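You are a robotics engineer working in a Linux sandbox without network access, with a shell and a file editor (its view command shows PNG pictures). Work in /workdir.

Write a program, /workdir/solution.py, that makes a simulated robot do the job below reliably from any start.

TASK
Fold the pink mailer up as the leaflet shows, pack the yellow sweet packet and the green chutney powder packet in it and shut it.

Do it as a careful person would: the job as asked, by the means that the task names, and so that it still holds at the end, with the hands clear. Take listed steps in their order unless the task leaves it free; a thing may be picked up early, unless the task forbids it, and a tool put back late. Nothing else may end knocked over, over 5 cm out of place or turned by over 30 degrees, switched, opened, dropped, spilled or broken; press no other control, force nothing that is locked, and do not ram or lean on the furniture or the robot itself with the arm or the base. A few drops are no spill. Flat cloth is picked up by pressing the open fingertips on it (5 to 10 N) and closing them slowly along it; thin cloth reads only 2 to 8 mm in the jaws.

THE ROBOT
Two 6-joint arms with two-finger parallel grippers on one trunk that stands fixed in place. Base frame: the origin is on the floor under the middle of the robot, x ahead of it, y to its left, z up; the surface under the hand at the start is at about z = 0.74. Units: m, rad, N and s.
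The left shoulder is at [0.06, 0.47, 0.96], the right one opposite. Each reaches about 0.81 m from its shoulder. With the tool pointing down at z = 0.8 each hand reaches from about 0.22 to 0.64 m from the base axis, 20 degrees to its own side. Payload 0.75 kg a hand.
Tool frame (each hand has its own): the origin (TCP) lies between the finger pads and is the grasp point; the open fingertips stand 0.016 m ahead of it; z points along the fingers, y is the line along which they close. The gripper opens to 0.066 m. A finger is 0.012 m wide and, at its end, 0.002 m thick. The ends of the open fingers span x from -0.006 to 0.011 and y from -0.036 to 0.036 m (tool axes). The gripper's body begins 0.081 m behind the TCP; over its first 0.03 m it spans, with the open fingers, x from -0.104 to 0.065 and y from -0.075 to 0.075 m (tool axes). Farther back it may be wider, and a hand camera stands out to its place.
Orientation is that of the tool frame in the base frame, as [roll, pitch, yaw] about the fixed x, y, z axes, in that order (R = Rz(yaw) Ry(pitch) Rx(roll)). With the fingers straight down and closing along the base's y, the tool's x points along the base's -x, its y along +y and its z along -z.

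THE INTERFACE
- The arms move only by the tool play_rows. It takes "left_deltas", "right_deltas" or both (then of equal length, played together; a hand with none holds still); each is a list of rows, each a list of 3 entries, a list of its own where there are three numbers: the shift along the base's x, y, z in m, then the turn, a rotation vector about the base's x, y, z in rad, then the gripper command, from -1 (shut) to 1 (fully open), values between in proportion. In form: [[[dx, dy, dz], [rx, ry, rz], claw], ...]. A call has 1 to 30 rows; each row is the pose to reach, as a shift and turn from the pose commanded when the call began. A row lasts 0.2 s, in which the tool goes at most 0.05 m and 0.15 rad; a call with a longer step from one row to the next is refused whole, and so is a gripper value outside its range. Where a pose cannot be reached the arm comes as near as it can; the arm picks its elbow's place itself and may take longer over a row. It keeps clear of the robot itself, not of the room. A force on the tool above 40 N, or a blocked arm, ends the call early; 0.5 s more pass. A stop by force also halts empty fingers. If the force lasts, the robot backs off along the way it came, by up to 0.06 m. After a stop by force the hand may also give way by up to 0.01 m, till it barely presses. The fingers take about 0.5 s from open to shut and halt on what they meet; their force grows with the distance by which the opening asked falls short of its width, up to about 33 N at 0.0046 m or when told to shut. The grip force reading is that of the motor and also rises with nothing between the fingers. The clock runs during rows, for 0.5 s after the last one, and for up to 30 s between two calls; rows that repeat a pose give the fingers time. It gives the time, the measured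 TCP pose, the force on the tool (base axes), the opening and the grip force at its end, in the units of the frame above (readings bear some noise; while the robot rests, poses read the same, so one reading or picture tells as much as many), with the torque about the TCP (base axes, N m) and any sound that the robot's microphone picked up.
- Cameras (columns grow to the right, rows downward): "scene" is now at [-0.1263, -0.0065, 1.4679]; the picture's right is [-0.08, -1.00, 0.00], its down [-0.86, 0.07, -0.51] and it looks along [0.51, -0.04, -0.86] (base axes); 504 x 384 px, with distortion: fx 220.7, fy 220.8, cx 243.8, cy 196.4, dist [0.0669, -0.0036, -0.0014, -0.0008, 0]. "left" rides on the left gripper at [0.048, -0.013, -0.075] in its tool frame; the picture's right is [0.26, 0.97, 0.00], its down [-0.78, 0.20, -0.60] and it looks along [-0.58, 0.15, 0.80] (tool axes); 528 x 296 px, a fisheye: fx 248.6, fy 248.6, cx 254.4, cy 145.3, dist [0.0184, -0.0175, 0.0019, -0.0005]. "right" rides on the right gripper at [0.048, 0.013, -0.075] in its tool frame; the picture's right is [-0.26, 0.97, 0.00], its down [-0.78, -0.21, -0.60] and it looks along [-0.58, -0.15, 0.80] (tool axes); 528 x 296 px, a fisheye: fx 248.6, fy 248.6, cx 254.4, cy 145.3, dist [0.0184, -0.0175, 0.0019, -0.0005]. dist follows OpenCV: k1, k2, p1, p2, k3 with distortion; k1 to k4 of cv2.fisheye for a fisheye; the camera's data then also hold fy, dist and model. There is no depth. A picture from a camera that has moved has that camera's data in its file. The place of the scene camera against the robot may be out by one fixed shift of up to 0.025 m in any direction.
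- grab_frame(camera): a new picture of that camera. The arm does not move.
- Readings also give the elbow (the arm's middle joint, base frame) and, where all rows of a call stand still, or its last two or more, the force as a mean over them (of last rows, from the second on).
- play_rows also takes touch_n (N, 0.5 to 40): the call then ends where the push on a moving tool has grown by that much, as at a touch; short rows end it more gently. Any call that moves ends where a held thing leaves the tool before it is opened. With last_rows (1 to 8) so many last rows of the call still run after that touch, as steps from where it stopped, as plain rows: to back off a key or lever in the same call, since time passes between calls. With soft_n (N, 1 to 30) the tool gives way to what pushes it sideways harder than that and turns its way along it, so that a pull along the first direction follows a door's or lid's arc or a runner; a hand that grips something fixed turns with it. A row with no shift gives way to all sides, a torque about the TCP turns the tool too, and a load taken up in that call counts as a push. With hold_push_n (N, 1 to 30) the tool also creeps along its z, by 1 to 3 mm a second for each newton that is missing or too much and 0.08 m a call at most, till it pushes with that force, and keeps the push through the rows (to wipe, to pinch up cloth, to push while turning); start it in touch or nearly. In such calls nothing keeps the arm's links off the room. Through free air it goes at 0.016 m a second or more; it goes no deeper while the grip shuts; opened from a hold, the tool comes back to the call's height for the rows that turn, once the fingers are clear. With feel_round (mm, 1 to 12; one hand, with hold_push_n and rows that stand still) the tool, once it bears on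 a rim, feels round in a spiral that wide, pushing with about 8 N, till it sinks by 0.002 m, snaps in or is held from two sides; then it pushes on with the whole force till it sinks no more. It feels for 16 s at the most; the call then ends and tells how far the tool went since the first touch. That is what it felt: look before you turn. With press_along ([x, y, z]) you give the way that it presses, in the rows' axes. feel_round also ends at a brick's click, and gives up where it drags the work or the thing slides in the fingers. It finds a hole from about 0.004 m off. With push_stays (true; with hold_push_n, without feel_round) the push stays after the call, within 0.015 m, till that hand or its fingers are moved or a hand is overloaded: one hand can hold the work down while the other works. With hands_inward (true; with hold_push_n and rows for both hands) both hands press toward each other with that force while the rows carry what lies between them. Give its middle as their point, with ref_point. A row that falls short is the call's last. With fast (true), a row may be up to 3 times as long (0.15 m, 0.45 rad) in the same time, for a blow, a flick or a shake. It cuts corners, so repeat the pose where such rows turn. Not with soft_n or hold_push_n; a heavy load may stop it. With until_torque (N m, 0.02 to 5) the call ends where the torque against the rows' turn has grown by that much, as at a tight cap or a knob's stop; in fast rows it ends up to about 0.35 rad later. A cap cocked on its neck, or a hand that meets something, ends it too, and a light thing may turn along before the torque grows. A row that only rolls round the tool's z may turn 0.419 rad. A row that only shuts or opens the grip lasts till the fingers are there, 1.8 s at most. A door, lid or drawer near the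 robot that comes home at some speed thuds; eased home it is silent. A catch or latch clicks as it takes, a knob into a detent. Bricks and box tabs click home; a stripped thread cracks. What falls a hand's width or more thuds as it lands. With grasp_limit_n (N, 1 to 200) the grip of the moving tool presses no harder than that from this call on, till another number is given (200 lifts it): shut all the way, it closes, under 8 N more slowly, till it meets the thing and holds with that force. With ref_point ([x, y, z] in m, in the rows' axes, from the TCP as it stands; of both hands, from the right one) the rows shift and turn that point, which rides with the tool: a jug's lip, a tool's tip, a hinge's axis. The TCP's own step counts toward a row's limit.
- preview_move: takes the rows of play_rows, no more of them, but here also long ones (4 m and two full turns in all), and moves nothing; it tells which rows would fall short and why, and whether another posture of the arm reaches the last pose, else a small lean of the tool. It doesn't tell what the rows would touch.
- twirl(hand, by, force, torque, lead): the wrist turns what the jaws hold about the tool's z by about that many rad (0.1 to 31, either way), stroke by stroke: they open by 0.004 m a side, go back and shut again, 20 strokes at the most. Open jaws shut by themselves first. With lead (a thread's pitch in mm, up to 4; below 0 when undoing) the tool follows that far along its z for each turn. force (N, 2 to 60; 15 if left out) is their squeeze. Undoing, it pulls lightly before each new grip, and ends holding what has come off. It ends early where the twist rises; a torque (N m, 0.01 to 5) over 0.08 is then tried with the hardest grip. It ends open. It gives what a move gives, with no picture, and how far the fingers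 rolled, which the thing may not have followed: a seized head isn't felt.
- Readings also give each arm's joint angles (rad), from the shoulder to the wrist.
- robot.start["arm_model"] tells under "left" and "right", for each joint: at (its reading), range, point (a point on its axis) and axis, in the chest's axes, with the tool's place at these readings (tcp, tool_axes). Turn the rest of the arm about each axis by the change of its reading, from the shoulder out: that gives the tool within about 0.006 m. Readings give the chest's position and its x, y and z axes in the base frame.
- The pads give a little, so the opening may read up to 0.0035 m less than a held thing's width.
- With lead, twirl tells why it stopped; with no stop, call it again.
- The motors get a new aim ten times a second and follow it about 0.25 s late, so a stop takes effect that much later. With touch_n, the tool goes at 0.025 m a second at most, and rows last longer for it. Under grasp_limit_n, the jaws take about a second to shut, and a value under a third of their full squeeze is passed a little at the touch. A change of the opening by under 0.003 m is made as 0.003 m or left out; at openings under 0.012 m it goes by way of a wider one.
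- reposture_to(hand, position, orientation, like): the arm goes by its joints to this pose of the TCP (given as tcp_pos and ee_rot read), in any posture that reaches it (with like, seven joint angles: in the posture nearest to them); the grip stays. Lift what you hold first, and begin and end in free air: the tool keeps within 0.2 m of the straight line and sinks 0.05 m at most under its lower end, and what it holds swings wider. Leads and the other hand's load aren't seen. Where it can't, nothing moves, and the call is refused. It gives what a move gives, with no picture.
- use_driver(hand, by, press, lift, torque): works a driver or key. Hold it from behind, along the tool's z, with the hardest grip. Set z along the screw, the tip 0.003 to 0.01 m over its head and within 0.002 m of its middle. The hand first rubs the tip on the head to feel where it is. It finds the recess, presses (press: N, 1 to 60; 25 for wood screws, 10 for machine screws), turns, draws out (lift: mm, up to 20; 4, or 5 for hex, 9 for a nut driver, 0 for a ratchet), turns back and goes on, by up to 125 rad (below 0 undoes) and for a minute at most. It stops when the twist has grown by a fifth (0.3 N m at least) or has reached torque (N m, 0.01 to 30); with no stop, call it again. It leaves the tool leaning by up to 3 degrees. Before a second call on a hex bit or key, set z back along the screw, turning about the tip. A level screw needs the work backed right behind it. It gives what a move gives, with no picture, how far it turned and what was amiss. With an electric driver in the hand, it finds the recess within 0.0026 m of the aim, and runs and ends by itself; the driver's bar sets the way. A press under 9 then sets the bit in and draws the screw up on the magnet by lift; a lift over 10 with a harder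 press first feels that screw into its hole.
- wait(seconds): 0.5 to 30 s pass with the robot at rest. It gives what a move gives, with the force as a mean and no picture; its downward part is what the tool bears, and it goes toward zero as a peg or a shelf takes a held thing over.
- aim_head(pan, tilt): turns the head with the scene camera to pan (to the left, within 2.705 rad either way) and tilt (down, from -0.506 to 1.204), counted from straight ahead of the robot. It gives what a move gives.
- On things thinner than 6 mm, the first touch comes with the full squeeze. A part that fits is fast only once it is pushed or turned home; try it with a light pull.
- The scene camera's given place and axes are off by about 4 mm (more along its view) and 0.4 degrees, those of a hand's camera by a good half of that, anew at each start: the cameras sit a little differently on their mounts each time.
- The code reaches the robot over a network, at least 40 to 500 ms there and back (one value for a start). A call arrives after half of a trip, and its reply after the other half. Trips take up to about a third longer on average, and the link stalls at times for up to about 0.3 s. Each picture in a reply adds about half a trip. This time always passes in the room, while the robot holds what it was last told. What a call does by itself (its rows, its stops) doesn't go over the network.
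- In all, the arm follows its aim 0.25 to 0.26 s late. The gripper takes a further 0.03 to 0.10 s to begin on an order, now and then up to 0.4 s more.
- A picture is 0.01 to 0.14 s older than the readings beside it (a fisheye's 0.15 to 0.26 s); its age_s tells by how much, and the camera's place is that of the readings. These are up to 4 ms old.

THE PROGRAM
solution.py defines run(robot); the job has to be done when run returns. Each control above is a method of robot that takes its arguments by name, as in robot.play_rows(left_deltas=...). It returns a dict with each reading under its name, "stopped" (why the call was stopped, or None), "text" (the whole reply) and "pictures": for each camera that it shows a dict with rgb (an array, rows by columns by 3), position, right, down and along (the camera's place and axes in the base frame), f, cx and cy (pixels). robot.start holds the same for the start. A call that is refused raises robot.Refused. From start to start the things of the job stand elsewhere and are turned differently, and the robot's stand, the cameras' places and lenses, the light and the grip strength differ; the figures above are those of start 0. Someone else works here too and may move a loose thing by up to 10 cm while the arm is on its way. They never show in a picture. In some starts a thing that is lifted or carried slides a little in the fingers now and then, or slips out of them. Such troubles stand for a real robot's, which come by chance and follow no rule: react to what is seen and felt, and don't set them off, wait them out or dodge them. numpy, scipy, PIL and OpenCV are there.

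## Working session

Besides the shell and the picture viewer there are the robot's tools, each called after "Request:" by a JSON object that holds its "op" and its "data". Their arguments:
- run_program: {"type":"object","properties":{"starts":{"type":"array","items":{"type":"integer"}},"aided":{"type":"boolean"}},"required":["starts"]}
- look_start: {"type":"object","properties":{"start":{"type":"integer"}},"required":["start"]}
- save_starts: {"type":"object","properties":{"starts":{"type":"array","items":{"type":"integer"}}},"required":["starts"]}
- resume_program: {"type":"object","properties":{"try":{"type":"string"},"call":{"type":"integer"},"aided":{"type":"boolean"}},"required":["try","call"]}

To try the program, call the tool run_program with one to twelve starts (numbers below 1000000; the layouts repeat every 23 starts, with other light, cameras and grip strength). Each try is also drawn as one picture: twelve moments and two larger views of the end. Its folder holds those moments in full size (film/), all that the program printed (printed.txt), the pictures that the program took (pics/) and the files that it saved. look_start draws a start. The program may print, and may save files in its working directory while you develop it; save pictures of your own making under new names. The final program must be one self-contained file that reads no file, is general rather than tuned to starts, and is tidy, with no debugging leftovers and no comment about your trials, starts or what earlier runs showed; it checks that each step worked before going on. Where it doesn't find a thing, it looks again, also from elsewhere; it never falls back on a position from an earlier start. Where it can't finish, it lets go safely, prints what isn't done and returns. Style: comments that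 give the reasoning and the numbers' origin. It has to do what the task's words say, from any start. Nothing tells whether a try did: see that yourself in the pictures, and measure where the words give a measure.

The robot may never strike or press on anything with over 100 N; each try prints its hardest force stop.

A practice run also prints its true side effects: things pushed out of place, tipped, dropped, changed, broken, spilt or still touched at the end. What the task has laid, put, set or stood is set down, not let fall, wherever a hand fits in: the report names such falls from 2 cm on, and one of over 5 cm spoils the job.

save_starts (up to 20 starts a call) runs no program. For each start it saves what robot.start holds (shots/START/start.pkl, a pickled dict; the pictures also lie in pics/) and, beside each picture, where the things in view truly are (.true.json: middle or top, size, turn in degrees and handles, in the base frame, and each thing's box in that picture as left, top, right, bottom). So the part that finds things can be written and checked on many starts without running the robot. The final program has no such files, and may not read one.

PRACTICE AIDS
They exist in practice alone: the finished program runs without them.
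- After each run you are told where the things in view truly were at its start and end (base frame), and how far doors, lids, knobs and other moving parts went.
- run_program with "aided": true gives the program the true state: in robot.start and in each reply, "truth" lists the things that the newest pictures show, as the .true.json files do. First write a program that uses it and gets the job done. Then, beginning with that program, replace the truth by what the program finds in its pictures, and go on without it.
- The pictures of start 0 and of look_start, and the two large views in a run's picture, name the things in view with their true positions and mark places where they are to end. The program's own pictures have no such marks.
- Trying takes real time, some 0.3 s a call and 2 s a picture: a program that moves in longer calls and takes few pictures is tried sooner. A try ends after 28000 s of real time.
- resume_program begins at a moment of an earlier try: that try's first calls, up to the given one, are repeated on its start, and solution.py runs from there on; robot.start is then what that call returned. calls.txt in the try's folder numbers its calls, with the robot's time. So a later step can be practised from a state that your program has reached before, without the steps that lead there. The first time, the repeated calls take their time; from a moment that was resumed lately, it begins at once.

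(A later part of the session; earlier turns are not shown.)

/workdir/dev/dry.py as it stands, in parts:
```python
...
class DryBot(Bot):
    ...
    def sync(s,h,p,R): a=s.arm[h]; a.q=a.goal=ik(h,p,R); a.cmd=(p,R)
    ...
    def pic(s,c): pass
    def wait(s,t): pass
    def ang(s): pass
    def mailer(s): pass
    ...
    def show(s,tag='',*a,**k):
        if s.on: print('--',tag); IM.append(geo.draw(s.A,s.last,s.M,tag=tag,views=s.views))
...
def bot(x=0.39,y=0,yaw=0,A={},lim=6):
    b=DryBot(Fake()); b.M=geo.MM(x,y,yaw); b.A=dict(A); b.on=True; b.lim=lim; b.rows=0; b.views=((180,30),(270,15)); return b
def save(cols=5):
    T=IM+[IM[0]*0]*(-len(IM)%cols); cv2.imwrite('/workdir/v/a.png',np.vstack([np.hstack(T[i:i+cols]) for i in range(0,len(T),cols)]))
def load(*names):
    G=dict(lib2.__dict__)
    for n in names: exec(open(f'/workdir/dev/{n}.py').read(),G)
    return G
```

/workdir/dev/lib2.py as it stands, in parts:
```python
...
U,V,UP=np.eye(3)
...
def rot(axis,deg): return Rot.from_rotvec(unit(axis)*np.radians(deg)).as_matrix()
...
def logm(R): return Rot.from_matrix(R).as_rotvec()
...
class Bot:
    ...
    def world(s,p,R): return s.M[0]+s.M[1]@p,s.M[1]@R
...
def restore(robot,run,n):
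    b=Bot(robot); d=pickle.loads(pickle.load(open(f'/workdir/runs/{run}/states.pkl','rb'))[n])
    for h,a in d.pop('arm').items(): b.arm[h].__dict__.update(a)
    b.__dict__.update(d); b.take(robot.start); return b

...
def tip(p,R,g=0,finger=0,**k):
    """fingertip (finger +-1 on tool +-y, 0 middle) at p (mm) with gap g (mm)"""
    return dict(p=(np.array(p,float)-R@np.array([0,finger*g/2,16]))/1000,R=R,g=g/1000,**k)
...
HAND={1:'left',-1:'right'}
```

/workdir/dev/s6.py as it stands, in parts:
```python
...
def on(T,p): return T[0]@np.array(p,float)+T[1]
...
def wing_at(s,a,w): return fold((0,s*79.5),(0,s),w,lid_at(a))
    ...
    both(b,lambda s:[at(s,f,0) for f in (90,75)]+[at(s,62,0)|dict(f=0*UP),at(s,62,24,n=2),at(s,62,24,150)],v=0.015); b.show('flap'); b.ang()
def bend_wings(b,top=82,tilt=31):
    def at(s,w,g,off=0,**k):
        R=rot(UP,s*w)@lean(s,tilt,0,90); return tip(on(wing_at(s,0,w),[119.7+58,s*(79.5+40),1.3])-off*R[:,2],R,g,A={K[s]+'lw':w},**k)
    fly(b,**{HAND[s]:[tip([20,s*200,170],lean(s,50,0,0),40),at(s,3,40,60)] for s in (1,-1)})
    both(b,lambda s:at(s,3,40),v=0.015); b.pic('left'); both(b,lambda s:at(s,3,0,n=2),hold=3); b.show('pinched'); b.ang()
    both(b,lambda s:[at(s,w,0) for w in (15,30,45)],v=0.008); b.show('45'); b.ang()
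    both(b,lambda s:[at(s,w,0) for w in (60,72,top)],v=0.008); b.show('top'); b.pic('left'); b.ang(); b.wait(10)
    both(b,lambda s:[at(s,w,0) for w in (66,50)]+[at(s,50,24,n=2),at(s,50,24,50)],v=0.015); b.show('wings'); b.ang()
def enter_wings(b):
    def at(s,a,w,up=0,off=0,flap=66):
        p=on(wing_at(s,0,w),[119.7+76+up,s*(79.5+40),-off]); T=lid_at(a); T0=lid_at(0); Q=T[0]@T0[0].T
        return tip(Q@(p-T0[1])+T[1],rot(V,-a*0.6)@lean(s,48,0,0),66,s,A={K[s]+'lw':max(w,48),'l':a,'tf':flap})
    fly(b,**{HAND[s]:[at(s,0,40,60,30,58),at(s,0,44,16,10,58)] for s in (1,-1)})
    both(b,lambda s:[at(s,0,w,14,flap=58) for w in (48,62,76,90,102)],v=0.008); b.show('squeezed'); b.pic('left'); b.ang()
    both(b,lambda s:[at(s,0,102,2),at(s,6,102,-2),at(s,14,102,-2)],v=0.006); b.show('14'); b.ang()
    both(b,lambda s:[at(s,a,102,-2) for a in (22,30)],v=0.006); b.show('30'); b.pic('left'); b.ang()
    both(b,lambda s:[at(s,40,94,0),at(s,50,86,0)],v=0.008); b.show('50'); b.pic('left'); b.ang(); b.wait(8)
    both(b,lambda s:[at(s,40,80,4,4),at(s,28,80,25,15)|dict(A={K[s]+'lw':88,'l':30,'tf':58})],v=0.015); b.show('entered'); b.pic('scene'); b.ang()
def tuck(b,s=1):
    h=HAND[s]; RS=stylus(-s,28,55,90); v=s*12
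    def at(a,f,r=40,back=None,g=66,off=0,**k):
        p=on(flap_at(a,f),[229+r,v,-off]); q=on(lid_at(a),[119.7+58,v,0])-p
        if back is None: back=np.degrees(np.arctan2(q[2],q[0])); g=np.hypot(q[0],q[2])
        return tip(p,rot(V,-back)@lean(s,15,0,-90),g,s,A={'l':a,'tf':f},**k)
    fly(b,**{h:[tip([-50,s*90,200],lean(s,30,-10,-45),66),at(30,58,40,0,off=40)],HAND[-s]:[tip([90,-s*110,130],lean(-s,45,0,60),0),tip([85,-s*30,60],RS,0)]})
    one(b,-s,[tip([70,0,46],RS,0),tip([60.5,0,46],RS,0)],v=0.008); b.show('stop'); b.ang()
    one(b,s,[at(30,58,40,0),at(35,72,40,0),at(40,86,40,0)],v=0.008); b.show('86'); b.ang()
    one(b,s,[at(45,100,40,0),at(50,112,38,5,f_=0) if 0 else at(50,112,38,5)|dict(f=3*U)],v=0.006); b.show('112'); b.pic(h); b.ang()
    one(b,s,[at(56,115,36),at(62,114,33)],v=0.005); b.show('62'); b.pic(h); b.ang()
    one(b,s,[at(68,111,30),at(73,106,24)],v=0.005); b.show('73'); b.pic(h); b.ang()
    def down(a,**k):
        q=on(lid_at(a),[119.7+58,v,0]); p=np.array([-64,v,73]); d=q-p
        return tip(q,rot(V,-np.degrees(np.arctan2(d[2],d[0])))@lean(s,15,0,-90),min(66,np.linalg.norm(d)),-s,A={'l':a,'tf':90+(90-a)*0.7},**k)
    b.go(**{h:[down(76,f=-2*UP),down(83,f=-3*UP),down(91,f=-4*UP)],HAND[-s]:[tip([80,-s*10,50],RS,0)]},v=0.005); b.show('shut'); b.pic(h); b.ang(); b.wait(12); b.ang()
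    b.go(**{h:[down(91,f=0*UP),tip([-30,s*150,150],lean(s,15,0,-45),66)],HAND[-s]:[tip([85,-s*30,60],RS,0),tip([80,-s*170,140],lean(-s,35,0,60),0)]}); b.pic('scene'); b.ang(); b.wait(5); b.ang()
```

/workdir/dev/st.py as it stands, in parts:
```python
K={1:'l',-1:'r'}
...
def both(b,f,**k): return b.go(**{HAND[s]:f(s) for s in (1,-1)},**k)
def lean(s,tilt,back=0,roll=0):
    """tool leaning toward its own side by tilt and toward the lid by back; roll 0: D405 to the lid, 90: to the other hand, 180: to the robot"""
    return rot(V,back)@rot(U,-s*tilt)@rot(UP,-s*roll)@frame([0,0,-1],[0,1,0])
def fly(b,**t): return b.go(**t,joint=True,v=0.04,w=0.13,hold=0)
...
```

Request:
{"op": "resume_program", "data": {"try": "045_start3", "call": 220, "aided": true}}

```text
start 3: the program ran to its end; ended at 665 s after 63 calls; force stops 0; side effects: sweet box right dust is still touched; picture: runs/046_start3/film.png
truly, at the start (base frame, m): pink mailer middle [0.334, -0.015, 0.741], turned -90.0 degrees; yellow sweet packet middle [0.421, 0.314, 0.751], turned 158.0 degrees; pink mailer inside top [0.338, -0.015, 0.743], turned -90.0 degrees; green chutney powder packet middle [0.551, -0.204, 0.749], turned -39.0 degrees; pink mailer left wall top middle [0.334, 0.143, 0.741], turned to 0.0 degrees (shut 90.0, open 0.0); pink mailer left inner wall middle [0.334, 0.177, 0.741], turned to 0.0 degrees (shut 90.0, open 0.0); pink mailer left back ear middle [0.421, 0.098, 0.741], turned to 0.0 degrees (shut 90.0, open 0.0); pink mailer left outer wall middle [0.334, 0.108, 0.741], turned to -0.0 degrees (shut 90.0, open 0.0); pink mailer left lid wing middle [0.509, 0.088, 0.741], turned to 0.0 degrees (shut 90.0, open 0.0); pink mailer left front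 ear middle [0.248, 0.098, 0.741], turned to -0.0 degrees (shut 90.0, open 0.0); pink mailer back wall middle [0.423, -0.015, 0.741], turned to -0.0 degrees (shut 90.0, open 0.0); pink mailer lid middle [0.509, -0.015, 0.741], turned to -0.0 degrees (shut 90.0, open 0.0); pink mailer front wall middle [0.247, -0.015, 0.741], turned to 0.0 degrees (shut 90.0, open 0.0); pink mailer tuck flap middle [0.592, -0.015, 0.741], turned to -0.0 degrees (shut 90.0, open 0.0); pink mailer right back ear middle [0.421, -0.127, 0.741], turned to 0.0 degrees (shut 90.0, open 0.0); pink mailer right outer wall middle [0.334, -0.137, 0.741], turned to -0.0 degrees (shut 90.0, open 0.0)
truly, at the end (base frame, m): pink mailer middle [0.465, -0.004, 0.742], turned -45.0 degrees; yellow sweet packet middle [0.449, 0.023, 0.754], turned 45.0 degrees; pink mailer inside top [0.468, -0.001, 0.743], turned -45.0 degrees; green chutney powder packet middle [0.497, -0.019, 0.752], turned -136.0 degrees; pink mailer right wall top middle [0.527, -0.065, 0.804], turned to 91.1 degrees (shut 90.0, open 0.0); pink mailer right lid wing middle [0.559, -0.051, 0.855], turned to 30.6 degrees (shut 90.0, open 0.0); pink mailer right inner wall middle [0.525, -0.063, 0.773], turned to 88.3 degrees (shut 90.0, open 0.0); pink mailer right outer wall middle [0.53, -0.068, 0.773], turned to 89.6 degrees (shut 90.0, open 0.0); pink mailer lid middle [0.496, 0.028, 0.858], turned to 14.7 degrees (shut 90.0, open 0.0); pink mailer tuck flap middle [0.469, 0.0, 0.921], turned to 55.1 degrees (shut 90.0, open 0.0); pink mailer back wall middle [0.505, 0.037, 0.773], turned to 89.1 degrees (shut 90.0, open 0.0); pink mailer front wall middle [0.425, -0.044, 0.773], turned to 89.5 degrees (shut 90.0, open 0.0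); pink mailer left lid wing middle [0.417, 0.084, 0.854], turned to 45.8 degrees (shut 90.0, open 0.0); pink mailer left wall top middle [0.403, 0.058, 0.804], turned to 90.8 degrees (shut 90.0, open 0.0); pink mailer left inner wall middle [0.406, 0.055, 0.773], turned to 88.6 degrees (shut 90.0, open 0.0); pink mailer left back ear middle [0.425, 0.081, 0.772], turned to 89.5 degrees (shut 90.0, open 0.0)
truly, parts that move: pink mailer left wall top turns from 90 (shut) to 0 (open) degrees: 0 at the start, 0 to 98.1 on the way, 90.8 at the end; pink mailer left inner wall turns from 90 (shut) to 0 (open) degrees: 0 at the start, 0 to 109.5 on the way, 88.6 at the end; pink mailer left back ear turns from 90 (shut) to 0 (open) degrees: 0 at the start, -51 to 140.1 on the way, 89.5 at the end; pink mailer left outer wall turns from 90 (shut) to 0 (open) degrees: -0 at the start, -0 to 90.4 on the way, 89.6 at the end; pink mailer left lid wing turns from 90 (shut) to 0 (open) degrees: 0 at the start, 0 to 80.1 on the way, 45.8 at the end; pink mailer left front ear turns from 90 (shut) to 0 (open) degrees: -0 at the start, -58.3 to 154.3 on the way, 89.5 at the end; pink mailer back wall turns from 90 (shut) to 0 (open) degrees: -0 at the start, -0 to 154.5 on the way, 89.1 at the end; pink mailer lid turns from 90 (shut) to 0 (open) degrees: -0 at the start, -0.9 to 21.3 on the way, 14.7 at the end
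[ 163. -209.6 74.8] e[0.1 0.7 0.3] f[ 0 0 -2] g47
[248] down R [ 12.6 -28.8 6.4] e[-1.1 0.2 -0.2] f[-3 -3 2] g47
   d(1,2,0.6)   | ?
   d(1,1,0.6)   | ?
[ 13.3773 -31.2737  12.    ] -179.0
[252] packed L [-18.5 169.2 131.6] e[0.8 0. 1.5] f[ 3 -3 -1] g0 R [ -22.3 -170.8 129.7] e[ 0.4 -0. -0.3] f[ 2 2 -1] g0
[257] pinched L [ 57.8 59.2 209. ] e[1.3 0.3 0.2] f[-1 2 0] g2 R [ 57.3 -58.2 209.8] e[0.8 0.8 1. ] f[-1 -2 1] g2
   d(0,0,-0.0)   | ?
[258] 60 L [ 28. 59. 189.6] e[ 1.8 -0. -1.7] f[1 0 4] g2 R [ 26.6 -58.7 190.3] e[ 0.4 0.3 -1. ] f[-2 -1 6] g2
   d(17,-1,-0.0)  l=8 tf=52 | ?
[259] top L [ 24.2 59.4 163.2] e[ 1.8 0.4 -2.8] f[-2 3 5] g2 R [ 22.9 -58.3 163.5] e[ 0.5 0.6 -2.5] f[-3 -3 4] g2
   d(18,0,-0.0)  tf=95 | ?
[262] flap L [ 26. 149.7 190.2] e[ 0.4 -0.3 -0.1] f[ 4 -2 -2] g24 R [ 27.2 -150.7 191.2] e[ 1.6 -0.7 1. ] f[ 3 1 -2] g24
   d(17,0,-0.0)  tf=55 | ?
[266] pinched L [ 55.5 119.8 122.6] e[1.1 0.4 0.1] f[-3 2 0] g2 R [ 54.8 -118.8 123.6] e[0.4 0.6 1.1] f[-4 -3 1] g2
   d(1,1,-0.6)  llw=3 l=-1 rlw=1 | ?
[267] 45 L [ 29.1 108.3 122.7] e[0.9 0.6 0.2] f[ 4 -2 0] g2 R [ 28.1 -107.6 123.4] e[-0.1 0.2 0.8] f[ 2 1 -2] g2
   d(1,1,-0.0)  llw=44 l=0 rlw=44 | ?
[268] top L [ 15.9 85.5 122.9] e[-1. 0.4 0.3] f[-2 3 0] g2 R [ 17.2 -83.9 123.7] e[0.3 1.2 1.1] f[-2 -3 1] g2
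   d(1,1,0.6)  llw=80 rlw=81 | ?
[271] wings L [ 7.4 120.5 166.4] e[ 1.3 -1.3 1. ] f[ 2 -2 -1] g24 R [ 6.7 -120.5 168.1] e[0.6 1.3 2.7] f[ 3 2 -2] g24
   d(2,-1,0.6)  llw=46 rlw=47 | ?
[273] squeezed L [ 16.8 51.2 179.8] e[-0.3 0.9 0.7] f[-3 2 0] g66 R [ 18.6 -50.7 179.9] e[ 1.5 -0.4 0.8] f[-3 -2 0] g66
   d(0,0,-0.0)  tf=57 | ?
[275] 14 L [ -1.5 48.9 160.1] e[ 1.7 -1.4 9. ] f[ 3 -1 2] g66 R [ -2.3 -47.3 163.4] e[ 0.9 3. 12.3] f[0 0 5] g65
   d(0,0,-0.6)  llw=47 l=12 rlw=51 tf=64 | ?
[276] 30 L [-19.5 47.4 142.9] e[ 2.7 -2.9 10.6] f[ 2 -2 2] g66 R [-21.9 -44.7 146.2] e[ 0.3 5.6 13.9] f[0 1 6] g65
   d(3,-0,-0.6)  liw=89 llw=48 l=21 rlw=52 rwt=91 tf=71 | ?
[278] 50 L [-38. 60.4 105.3] e[ 1.5 -1.1 1.2] f[1 0 1] g66 R [-39. -63. 105.1] e[ 0.6 -1.5 0.9] f[1 0 3] g66
   d(3,-0,-0.6)  liw=88 llw=46 lwt=91 riw=88 rlw=47 | ?
[281] entered L [-29.7 81.1 160.3] e[0.6 0.7 0.3] f[ 0 0 -3] g66 R [-28.3 -80.9 162.3] e[ 2. -0.5 2.3] f[ 1 0 -2] g66
   d(3,-0,-0.6)  l=5 tf=56 | ?
  !reach right 1 [ 0.4901  1.3417  0.3818  1.0075  1.5222 -1.7073]
  >> ['right hand out of reach, approached as far as the arm can: row 28 (row 28: joint 2 at its end (1 is at the shoulder); short by 0.004 m and 0.035 rad)']
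STOPPED
```

```bash
cd /workdir
python3 - <<'E'
s=open('/workdir/dev/s6.py').read()
a=s.index('def enter_wings'); z=s.index('def tuck')
s=s[:a]+'''def enter_wings(b,x=0.375):
    def at(s,a,w,up=0,off=0,flap=58,down=0):
        T=wing_at(s,a,w); f=T[0][:,2]*np.clip((w-48)/25,0,2.2)*(off==0)-down*UP
        return tip(on(T,[119.7+78+up,s*(79.5+36),-off]),rot(V,-a*0.5)@lean(s,62,0,0),66,s,A={K[s]+'lw':max(w,48),'l':a,'tf':flap},f=f)
    fly(b,**{HAND[s]:[tip([40,s*170,190],lean(s,45,0,45),66),at(s,0,25,0,20)] for s in (1,-1)})
    both(b,lambda s:[at(s,0,w) for w in (35,48,62,76,90,102)],v=0.008); b.show('squeezed'); b.pic('left'); b.ang()
    b.M=np.array([x,b.M[0][1],0.74]),b.M[1]
    both(b,lambda s:[at(s,7,102,-2,down=0.5),at(s,14,102,-3,down=1)],v=0.006); b.show('14'); b.ang()
    both(b,lambda s:[at(s,a,102,-4,down=1.2) for a in (22,30)],v=0.006); b.show('30'); b.pic('left'); b.ang()
    both(b,lambda s:[at(s,40,100,-4,down=1.2),at(s,52,98,-4,down=1.2)],v=0.008); b.show('50'); b.pic('left'); b.ang(); b.wait(8)
    both(b,lambda s:[at(s,42,96,down=0.5),at(s,32,92),at(s,30,85,4,10)|dict(A={K[s]+'lw':88}),at(s,30,85,30,25)|dict(A={})],v=0.015); b.show('entered'); b.pic('scene'); b.ang()
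'''+s[z:]
open('/workdir/dev/s6.py','w').write(s)
E
cat > dev/p2.py <<'E'
from dry import *
G=load('st','s1','s2','s3','s4','s5','s6'); b=bot(0.403,A={'bw':90,'fw':90,'tf':56}|{k+n:90 for k in 'lr' for n in ('fe','be','ow','wt','iw')}); 
for s in (1,-1): b.sync(G['HAND'][s],*b.world(np.array([-0.03,s*0.2,0.145]),G['lean'](s,15,-15,30)))
b.on=False;G['bend_wings'](b); b.on=True; G['enter_wings'](b); G['tuck'](b); save(6)
E
cd dev; python3 p2.py; cd ..;  cat > dev/r.py <<'E'
def run(robot):
    b=restore(robot,'046_start3',271); b.mailer()
    enter_wings(b); b.mailer(); tuck(b)
E
./mk lib2 st s1 s2 s3 s4 s5 s6 r
```

```text
-- squeezed
-- 14
-- 30
-- 50
-- entered
-- stop
-- 86
-- 112
-- 62
-- 73
-- shut
```

Request:
{"op": "resume_program", "data": {"try": "046_start3", "call": 271, "aided": true}}

```text
start 3: the program ran to its end; ended at 704 s after 27 calls; force stops 0; side effects: none; picture: runs/047_start3/film.png
truly, at the start (base frame, m): pink mailer middle [0.334, -0.015, 0.741], turned -90.0 degrees; yellow sweet packet middle [0.421, 0.314, 0.751], turned 158.0 degrees; pink mailer inside top [0.338, -0.015, 0.743], turned -90.0 degrees; green chutney powder packet middle [0.551, -0.204, 0.749], turned -39.0 degrees; pink mailer left wall top middle [0.334, 0.143, 0.741], turned to 0.0 degrees (shut 90.0, open 0.0); pink mailer left inner wall middle [0.334, 0.177, 0.741], turned to 0.0 degrees (shut 90.0, open 0.0); pink mailer left back ear middle [0.421, 0.098, 0.741], turned to 0.0 degrees (shut 90.0, open 0.0); pink mailer left outer wall middle [0.334, 0.108, 0.741], turned to -0.0 degrees (shut 90.0, open 0.0); pink mailer left lid wing middle [0.509, 0.088, 0.741], turned to 0.0 degrees (shut 90.0, open 0.0); pink mailer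 left front ear middle [0.248, 0.098, 0.741], turned to -0.0 degrees (shut 90.0, open 0.0); pink mailer back wall middle [0.423, -0.015, 0.741], turned to -0.0 degrees (shut 90.0, open 0.0); pink mailer lid middle [0.509, -0.015, 0.741], turned to -0.0 degrees (shut 90.0, open 0.0); pink mailer front wall middle [0.247, -0.015, 0.741], turned to 0.0 degrees (shut 90.0, open 0.0); pink mailer tuck flap middle [0.592, -0.015, 0.741], turned to -0.0 degrees (shut 90.0, open 0.0); pink mailer right back ear middle [0.421, -0.127, 0.741], turned to 0.0 degrees (shut 90.0, open 0.0); pink mailer right outer wall middle [0.334, -0.137, 0.741], turned to -0.0 degrees (shut 90.0, open 0.0)
truly, at the end (base frame, m): pink mailer middle [0.243, 0.033, 0.741], turned -95.0 degrees; yellow sweet packet middle [0.248, 0.06, 0.754], turned -3.0 degrees; pink mailer inside top [0.247, 0.033, 0.743], turned -95.0 degrees; green chutney powder packet middle [0.251, -0.005, 0.752], turned 176.0 degrees; pink mailer left lid wing middle [0.28, 0.126, 0.855], turned to 45.8 degrees (shut 90.0, open 0.0); pink mailer left wall top middle [0.25, 0.121, 0.804], turned to 93.8 degrees (shut 90.0, open 0.0); pink mailer tuck flap middle [0.251, 0.033, 0.923], turned to 55.5 degrees (shut 90.0, open 0.0); pink mailer lid middle [0.288, 0.029, 0.858], turned to 11.1 degrees (shut 90.0, open 0.0); pink mailer left outer wall middle [0.251, 0.124, 0.773], turned to 89.6 degrees (shut 90.0, open 0.0); pink mailer left inner wall middle [0.25, 0.117, 0.773], turned to 85.5 degrees (shut 90.0, open 0.0); pink mailer right lid wing middle [0.263, -0.064, 0.855], turned to 46.7 degrees (shut 90.0, open 0.0); pink mailer back wall middle [0.299, 0.029, 0.773], turned to 90.3 degrees (shut 90.0, open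 0.0); pink mailer front wall middle [0.186, 0.038, 0.773], turned to 89.5 degrees (shut 90.0, open 0.0); pink mailer right wall top middle [0.235, -0.054, 0.804], turned to 93.8 degrees (shut 90.0, open 0.0); pink mailer right outer wall middle [0.235, -0.057, 0.773], turned to 89.6 degrees (shut 90.0, open 0.0); pink mailer right inner wall middle [0.235, -0.05, 0.773], turned to 85.5 degrees (shut 90.0, open 0.0)
truly, parts that move: pink mailer left wall top turns from 90 (shut) to 0 (open) degrees: 0 at the start, 0 to 95.4 on the way, 93.8 at the end; pink mailer left inner wall turns from 90 (shut) to 0 (open) degrees: 0 at the start, 0 to 89.6 on the way, 85.5 at the end; pink mailer left back ear turns from 90 (shut) to 0 (open) degrees: 0 at the start, 0 to 89.5 on the way, 89.5 at the end; pink mailer left outer wall turns from 90 (shut) to 0 (open) degrees: -0 at the start, -0 to 89.6 on the way, 89.6 at the end; pink mailer left lid wing turns from 90 (shut) to 0 (open) degrees: 0 at the start, 0 to 80.1 on the way, 45.8 at the end; pink mailer left front ear turns from 90 (shut) to 0 (open) degrees: -0 at the start, -0 to 89.5 on the way, 89.5 at the end; pink mailer back wall turns from 90 (shut) to 0 (open) degrees: -0 at the start, -0 to 91.2 on the way, 90.3 at the end; pink mailer lid turns from 90 (shut) to 0 (open) degrees: -0 at the start, -0.9 to 26.2 on the way, 11.1 at the end
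[273] squeezed L [ 23. 61.7 170.4] e[ 1.9 3.9 -1.3] f[-2 9 0] g66 R [ 22.6 -60.2 171.4] e[ 1.5 -2.4 -0.3] f[-4 -8 1] g66
   d(-37,1,-0.0)  llw=46 l=3 rlw=47 | ?
[275] 14 L [ 5.1 61.5 158.5] e[4.7 3.7 0.9] f[ 3 3 -1] g66 R [ 4.6 -61.1 160.6] e[ 4.2 -3.3 3. ] f[ 4 -3 -1] g66
   d(-48,1,-0.0)  l=6 | ?
[276] 30 L [ -8.1 61.3 145.4] e[10.7 3.5 6.4] f[1 7 7] g66 R [ -9.5 -62. 146.7] e[ 9.3 -4.2 7.7] f[ 2 -4 4] g66
   d(-54,0,-0.0)  l=12 | ?
[278] 50 L [-18.8 62.8 138.2] e[17.8 2.5 30.2] f[-8 24 30] g66 R [-20.8 -61.6 138.9] e[15.8 -1.3 30.9] f[ -5 -16 23] g66
   d(-52,1,-1.1)  liw=85 lwt=95 l=25 riw=85 rwt=95 | ?
[281] entered L [-33.2 92.9 170.2] e[ 0.9 -0.4 0.8] f[ 2 -2 -3] g66 R [-31.8 -94.5 170.8] e[ 2.3 -1.1 1.4] f[ 2 2 -2] g66
   d(-69,-3,0.6)  llw=43 lwt=94 l=13 rlw=41 rwt=94 | ?
[285] stop L [ -4. 12.4 201.5] e[-0.3 0.4 -0.4] f[-2 2 0] g66 R [62.4 -0.3 45.6] e[ 1.9 -0.3 -0.4] f[ 4 2 -4] g0
   d(-2,1,-1.1)  bw=91 llw=46 rlw=46 | ?
[286] 86 L [ -8.1 11. 132.9] e[ 5.8 -1. 7.1] f[1 1 9] g66 R [60.3 0.6 46.1] e[-0.3 0.6 0. ] f[ 4 2 -2] g0
   d(-2,1,-1.1)  l=22 tf=58 | ?
[287] 112 L [ 10.2 15.5 113.2] e[17.5 3.5 11.3] f[ 2 -1 0] g66 R [60.4 0.7 46.4] e[-0.2 0.7 0.4] f[ 3 1 -2] g0
   d(-4,-1,-0.6)  l=16 rlw=47 tf=56 | ?
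[289] 62 L [ 7.7 15.6 103.1] e[26.5 3.6 15.1] f[ 3 -1 7] g52 R [60.4 0.7 46.4] e[-0.2 0.7 0.4] f[ 4 2 -1] g0
   d(-10,-1,-0.6)  tf=66 | ?
[291] 73 L [ 5.7 14.9 92.1] e[29.9 2.9 14.5] f[ 2 3 10] g52 R [60.3 0.7 46.4] e[-0.2 0.7 0.4] f[ 4 1 -3] g0
   d(-16,-2,-0.6)  l=14 tf=81 | ?
[293] shut L [-11. 9.1 93.8] e[21.7 -2.9 24.8] f[ 0 9 24] g65 R [81.1 -9.9 50.1] e[1. 0.1 0. ] f[-3 -2 2] g0
   d(-33,-4,-1.7)  l=5 tf=79 | ?
   d(-33,-4,-1.1)  l=4 | ?
   d(-61,38,-8.0)  bw=90 liw=86 l=11 tf=56 | ?
   d(-61,38,-8.0)   | ?
```

```bash
cd /workdir; cat dev/sheet.py; ls runs/047_start3/pics runs/046_start3/pics | head -70
```

```text
import sys,glob,cv2,numpy as np,os,re
# sheet.py RUN [cols] [scale] [from] [to] [cams]
a=sys.argv; run=sorted(glob.glob(f'/workdir/runs/{a[1]}*'))[-1] if a[1]!='last' else sorted(glob.glob('/workdir/runs/*'),key=os.path.getmtime)[-1]
cols=int(a[2]) if len(a)>2 else 3; sc=float(a[3]) if len(a)>3 else 1
lo=int(a[4]) if len(a)>4 else 0; hi=int(a[5]) if len(a)>5 else 9999; cams=a[6] if len(a)>6 else 'lrs'
T=[]
for k,f in enumerate(sorted(glob.glob(run+'/pics/*.png'),key=lambda f:int(os.path.basename(f).split('_')[0]))):
    n=os.path.basename(f)[:-4]
    if not lo<=k<=hi or n.split('_')[1][0] not in cams: continue
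    im=cv2.imread(f)
    if 'scene' in n:
        import json; j=json.load(open(f[:-4]+'.json')); X=np.array([0.38,0,0.8])-j['position']
        z=X@j['along']; u=int(j['cx']+j['f']*(X@j['right'])/z); v=int(j['cy']+j['f']*(X@j['down'])/z)
        im=cv2.resize(cv2.getRectSubPix(im,(198,111),(u,v)),(528,296),interpolation=cv2.INTER_CUBIC)
    else: im=im[::-1,::-1]
    im=(255*(im/255.)**0.75).astype(np.uint8)
    im=cv2.resize(im,None,fx=sc,fy=sc,interpolation=cv2.INTER_AREA if sc<1 else cv2.INTER_CUBIC)
    cv2.putText(im,f'{k} '+n,(5,18),0,0.55,(0,255,255),2); T.append(im)
while len(T)%cols: T.append(T[0]*0)
cv2.imwrite('/workdir/v/s.png',np.vstack([np.hstack(T[i:i+cols]) for i in range(0,len(T),cols)])); print(run,len(T))
runs/046_start3/pics:
265_left.json
265_left.png
269_left.json
269_left.png
272_left.json
272_left.png
274_left.json
274_left.png
277_scene.json
277_scene.png
281_right.json
281_right.png
285_right.json
285_right.png
288_right.json
288_right.png
291_right.json
291_right.png
294_scene.json
294_scene.png
298_left.json
298_left.png
302_left.json
302_left.png
308_left.json
308_left.png
312_left.json
312_left.png
318_left.json
318_left.png
321_left.json
321_left.png
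323_left.json
323_left.png
326_scene.json
326_scene.png

runs/047_start3/pics:
320_left.json
320_left.png
323_left.json
323_left.png
325_left.json
325_left.png
328_scene.json
328_scene.png
334_left.json
334_left.png
336_left.json
336_left.png
338_left.json
338_left.png
340_left.json
340_left.png
344_scene.json
344_scene.png
```

View /workdir/runs/047_start3/film.png

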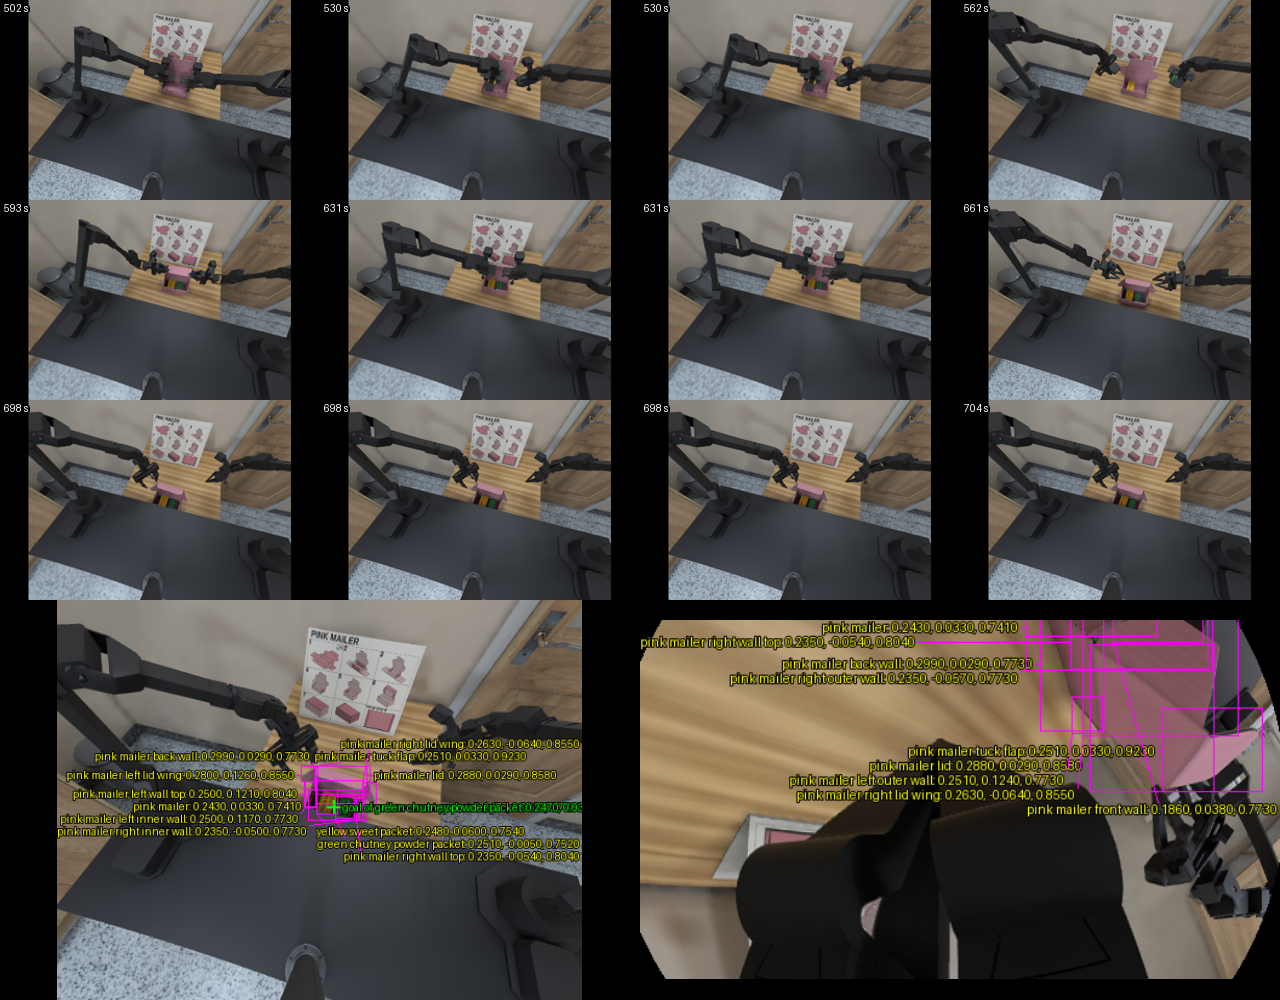

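```bash
cd /workdir
cat > dev/r.py <<'E'
def run(robot):
    b=restore(robot,'046_start3',271); b.mailer()
    def at(s,w,tilt,L,r,a=0):
        R=rot(V,-a)@rot(UP,s*w)@lean(s,tilt,0,90); return tip(on(wing_at(s,a,w),[119.7+L,s*(79.5+r),1.3]),R,0)
    for G in (((31,58,40),(31,58,40)),((31,68,44),(31,42,28)),((24,68,44),(35,50,40)),((26,68,36),(36,44,36)),((20,68,36),(36,44,36))):
        W=(60,70,76,80,83,86,88,90,92,94,96,98,100,103,106); kw={}
        for s,g in zip((1,-1),G):
            a=b.arm[HAND[s]]; rows=[]
            for w in W:
                t=at(s,w,*g); p,R=b.world(t['p'],t['R']); rows.append([(p-a.cmd[0]).tolist(),logm(R@a.cmd[1].T).tolist(),-1])
            kw[HAND[s]+'_deltas']=rows
        r=robot.preview_move(**kw); print(G,r['text'][:600])
E
./mk lib2 st s1 s2 s3 s4 s5 s6 r
```

```text
(no output)
```

Request:
{"op": "resume_program", "data": {"try": "046_start3", "call": 271, "aided": true}}

```text
start 3: the program ran to its end; ended at 635 s after 5 calls; force stops 0; side effects: none; picture: runs/048_start3/film.png
truly, at the start (base frame, m): pink mailer middle [0.334, -0.015, 0.741], turned -90.0 degrees; yellow sweet packet middle [0.421, 0.314, 0.751], turned 158.0 degrees; pink mailer inside top [0.338, -0.015, 0.743], turned -90.0 degrees; green chutney powder packet middle [0.551, -0.204, 0.749], turned -39.0 degrees; pink mailer left wall top middle [0.334, 0.143, 0.741], turned to 0.0 degrees (shut 90.0, open 0.0); pink mailer left inner wall middle [0.334, 0.177, 0.741], turned to 0.0 degrees (shut 90.0, open 0.0); pink mailer left back ear middle [0.421, 0.098, 0.741], turned to 0.0 degrees (shut 90.0, open 0.0); pink mailer left outer wall middle [0.334, 0.108, 0.741], turned to -0.0 degrees (shut 90.0, open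 0.0); pink mailer left lid wing middle [0.509, 0.088, 0.741], turned to 0.0 degrees (shut 90.0, open 0.0); pink mailer left front ear middle [0.248, 0.098, 0.741], turned to -0.0 degrees (shut 90.0, open 0.0); pink mailer back wall middle [0.423, -0.015, 0.741], turned to -0.0 degrees (shut 90.0, open 0.0); pink mailer lid middle [0.509, -0.015, 0.741], turned to -0.0 degrees (shut 90.0, open 0.0); pink mailer front wall middle [0.247, -0.015, 0.741], turned to 0.0 degrees (shut 90.0, open 0.0); pink mailer tuck flap middle [0.592, -0.015, 0.741], turned to -0.0 degrees (shut 90.0, open 0.0); pink mailer right back ear middle [0.421, -0.127, 0.741], turned to 0.0 degrees (shut 90.0, open 0.0); pink mailer right outer wall middle [0.334, -0.137, 0.741], turned to -0.0 degrees (shut 90.0, open 0.0)
truly, at the end (base frame, m): pink mailer middle [0.404, 0.004, 0.741], turned -88.0 degrees; yellow sweet packet middle [0.408, 0.035, 0.754], turned 3.0 degrees; pink mailer inside top [0.408, 0.004, 0.743], turned -88.0 degrees; green chutney powder packet middle [0.416, -0.028, 0.752], turned -178.0 degrees; pink mailer left lid wing middle [0.441, 0.101, 0.86], turned to 46.1 degrees (shut 90.0, open 0.0); pink mailer right lid wing middle [0.447, -0.09, 0.86], turned to 47.0 degrees (shut 90.0, open 0.0); pink mailer left wall top middle [0.4, 0.092, 0.805], turned to 89.8 degrees (shut 90.0, open 0.0); pink mailer right wall top middle [0.407, -0.083, 0.805], turned to 88.9 degrees (shut 90.0, open 0.0); pink mailer tuck flap middle [0.438, 0.006, 0.93], turned to 55.4 degrees (shut 90.0, open 0.0); pink mailer left outer wall middle [0.4, 0.095, 0.773], turned to 89.6 degrees (shut 90.0, open 0.0); pink mailer lid middle [0.461, 0.006, 0.859], turned to -0.4 degrees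 (shut 90.0, open 0.0); pink mailer right outer wall middle [0.407, -0.087, 0.773], turned to 89.6 degrees (shut 90.0, open 0.0); pink mailer left inner wall middle [0.401, 0.088, 0.774], turned to 89.6 degrees (shut 90.0, open 0.0); pink mailer right inner wall middle [0.407, -0.08, 0.774], turned to 90.4 degrees (shut 90.0, open 0.0); pink mailer left front ear middle [0.369, 0.091, 0.772], turned to 89.5 degrees (shut 90.0, open 0.0); pink mailer right front ear middle [0.375, -0.084, 0.772], turned to 89.5 degrees (shut 90.0, open 0.0)
truly, parts that move: pink mailer left wall top turns from 90 (shut) to 0 (open) degrees: 0 at the start, 0 to 89.8 on the way, 89.8 at the end; pink mailer left inner wall turns from 90 (shut) to 0 (open) degrees: 0 at the start, 0 to 89.6 on the way, 89.6 at the end; pink mailer left back ear turns from 90 (shut) to 0 (open) degrees: 0 at the start, 0 to 0 on the way, 0 at the end; pink mailer left outer wall turns from 90 (shut) to 0 (open) degrees: -0 at the start, -0 to 89.6 on the way, 89.6 at the end; pink mailer left lid wing turns from 90 (shut) to 0 (open) degrees: 0 at the start, 0 to 46.1 on the way, 46.1 at the end; pink mailer left front ear turns from 90 (shut) to 0 (open) degrees: -0 at the start, -0 to 89.5 on the way, 89.5 at the end; pink mailer back wall turns from 90 (shut) to 0 (open) degrees: -0 at the start, -0 to -0 on the way, -0 at the end; pink mailer lid turns from 90 (shut) to 0 (open) degrees: -0 at the start, -0.4 to -0 on the way, -0.4 at the end
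((31, 58, 40), (31, 58, 40)) every row is in reach
((31, 68, 44), (31, 42, 28)) every row is in reach
((24, 68, 44), (35, 50, 40)) every row is in reach
((26, 68, 36), (36, 44, 36)) every row is in reach
((20, 68, 36), (36, 44, 36)) every row is in reach
```

```bash
cd /workdir; python3 - <<'E'
s=open('/workdir/dev/s6.py').read()
a=s.index('def bend_wings'); z=s.index('def tuck')
s=s[:a]+'''WP={1:(26,68,40),-1:(34,48,34)}
def bend_wings(b,top=94,x=0.385,low=42):
    def at(s,w,g,a=0,off=0,**k):
        tilt,L,r=WP[s]; R=rot(V,-a)@rot(UP,s*w)@lean(s,tilt,0,90)
        return tip(on(wing_at(s,a,w),[119.7+L,s*(79.5+r),1.3])-off*R[:,2],R,g,A={K[s]+'lw':w,'l':a},**k)
    fly(b,**{HAND[s]:[tip([20,s*200,170],lean(s,50,0,0),40),at(s,3,40,0,65)] for s in (1,-1)})
    both(b,lambda s:at(s,3,40),v=0.015); both(b,lambda s:at(s,3,0,n=2),hold=3); b.show('pinched'); b.ang()
    b.M=np.array([x,b.M[0][1],0.74]),np.eye(3)
    both(b,lambda s:[at(s,w,0) for w in (15,30,45,60,72,82)],v=0.008); b.show('82'); b.ang()
    both(b,lambda s:[at(s,top,0)],v=0.008); b.show('top'); b.pic('scene'); b.ang()
    both(b,lambda s:[at(s,top,0,a) for a in (8,16,24)],v=0.008); b.show('24'); b.pic('left'); b.ang()
    both(b,lambda s:[at(s,top,0,a) for a in (33,low)],v=0.008); b.show('low'); b.pic('left'); b.ang(); b.wait(8)
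    both(b,lambda s:[at(s,89,0,33),at(s,89,14,33,n=3)],hold=2); b.ang()
    both(b,lambda s:[at(s,86,14,22,50)|dict(A={}),at(s,60,14,10,100)|dict(A={})],v=0.015); b.show('wings'); b.pic('scene'); b.ang()
'''+s[z:]
open('/workdir/dev/s6.py','w').write(s)
E
cat > dev/p2.py <<'E'
from dry import *
G=load('st','s1','s2','s3','s4','s5','s6'); b=bot(0.403,A={'bw':90,'fw':90,'tf':56}|{k+n:90 for k in 'lr' for n in ('fe','be','ow','wt','iw')}); 
for s in (1,-1): b.sync(G['HAND'][s],*b.world(np.array([-0.03,s*0.2,0.145]),G['lean'](s,15,-15,30)))
G['bend_wings'](b); G['tuck'](b); save(6)
E
cd dev; python3 p2.py; cd ..;  cat > dev/r.py <<'E'
def run(robot):
    b=restore(robot,'046_start3',262); b.mailer()
    bend_wings(b); b.mailer(); tuck(b)
E
./mk lib2 st s1 s2 s3 s4 s5 s6 r
```

```text
-- pinched
  R[ 35 -117 126] d404 q5=0.5 q6=0.4 q7=-0.8 
  R[ 26 -110 126] d398 q5=-0.0 q6=0.3 q7=0.0 
  R[ 19 -101 126] d406 q5=-0.6 q6=0.4 q7=0.8 
-- 82
  LR rail/rail:-4
-- top
  LR rail/rail:-4
  LR rail/rail:-4
  LR rail/rail:-4
-- 24
  LR rail/rail:-4
  R[-16 -76 81] wr/PLAT:-2 LR rail/rail:-4
-- low
  LR rail/rail:11
  LR rail/rail:11
  LR rail/rail:22
-- wings
-- stop
-- 86
-- 112
-- 62
-- 73
  R[ 86 -22 59] d577 q5=1.0 q6=1.3 q7=-1.9 
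  R[ 86 -22 59] d577 q5=1.0 q6=1.3 q7=-1.9 
  R[ 86 -22 59] d577 q5=1.0 q6=1.3 q7=-1.9 
-- shut
```

```bash
cd /workdir; sed -i 's/WP={1:(26,68,40),-1:(34,48,34)}/WP={1:(28,73,42),-1:(29,45,33)}/; s/x=0.385,low=42/x=0.39,low=40/; s/top=94/top=93/' dev/s6.py; cd dev; python3 p2.py; cd ..; ./mk lib2 st s1 s2 s3 s4 s5 s6 r
```

```text
-- pinched
-- 82
  R[ 16 -77 124] rail/tf:4 LR rail/rail:4
-- top
  R[ 8 -77 117] rail/tf:4 LR rail/rail:4
  R[ 1 -77 110] rail/tf:4 LR rail/rail:4
  R[ -5 -77 102] rail/tf:4 LR rail/rail:4
-- 24
  R[-10 -77 92] rail/tf:4 LR rail/rail:4
  R[-13 -77 84] rail/tf:4 LR rail/rail:4
-- low
  LR rail/rail:11
  LR rail/rail:11
  R[-42 -84 135] f+/tf:-9 LR rail/rail:21
-- wings
  R[ 76 -12 55] d578 q5=1.0 q6=1.3 q7=-1.9 
-- stop
-- 86
-- 112
-- 62
-- 73
  R[ 86 -22 59] d581 q5=1.0 q6=1.3 q7=-1.8 
  R[ 86 -22 59] d581 q5=1.0 q6=1.3 q7=-1.8 
  R[ 86 -22 59] d581 q5=1.0 q6=1.3 q7=-1.8 
-- shut
```

```bash
cd /workdir; python3 - <<'E'
s=open('/workdir/dev/s6.py').read()
s=s.replace("[at(s,89,0,33),at(s,89,14,33,n=3)]","[at(s,90,0,32),at(s,90,12,32,n=3)]").replace("[at(s,86,14,22,50)|dict(A={}),at(s,60,14,10,100)|dict(A={})]","[at(s,88,12,31,58)|dict(A={}),at(s,60,12,20,75)|dict(A={}),tip([-30,s*170,160],lean(s,25,-15,30),12)]")
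s=s.replace("x=0.39,low=40","x=0.387,low=40")
open('/workdir/dev/s6.py','w').write(s)
E
cd dev; python3 p2.py | sed -n '/-- low/,/-- stop/p'; cd ..; ./mk lib2 st s1 s2 s3 s4 s5 s6 r
```

```text
-- low
  LR rail/rail:9
  LR rail/rail:9
  LR rail/rail:15
-- wings
  R[ 76 -12 55] d576 q5=1.0 q6=1.3 q7=-1.9 
-- stop
```

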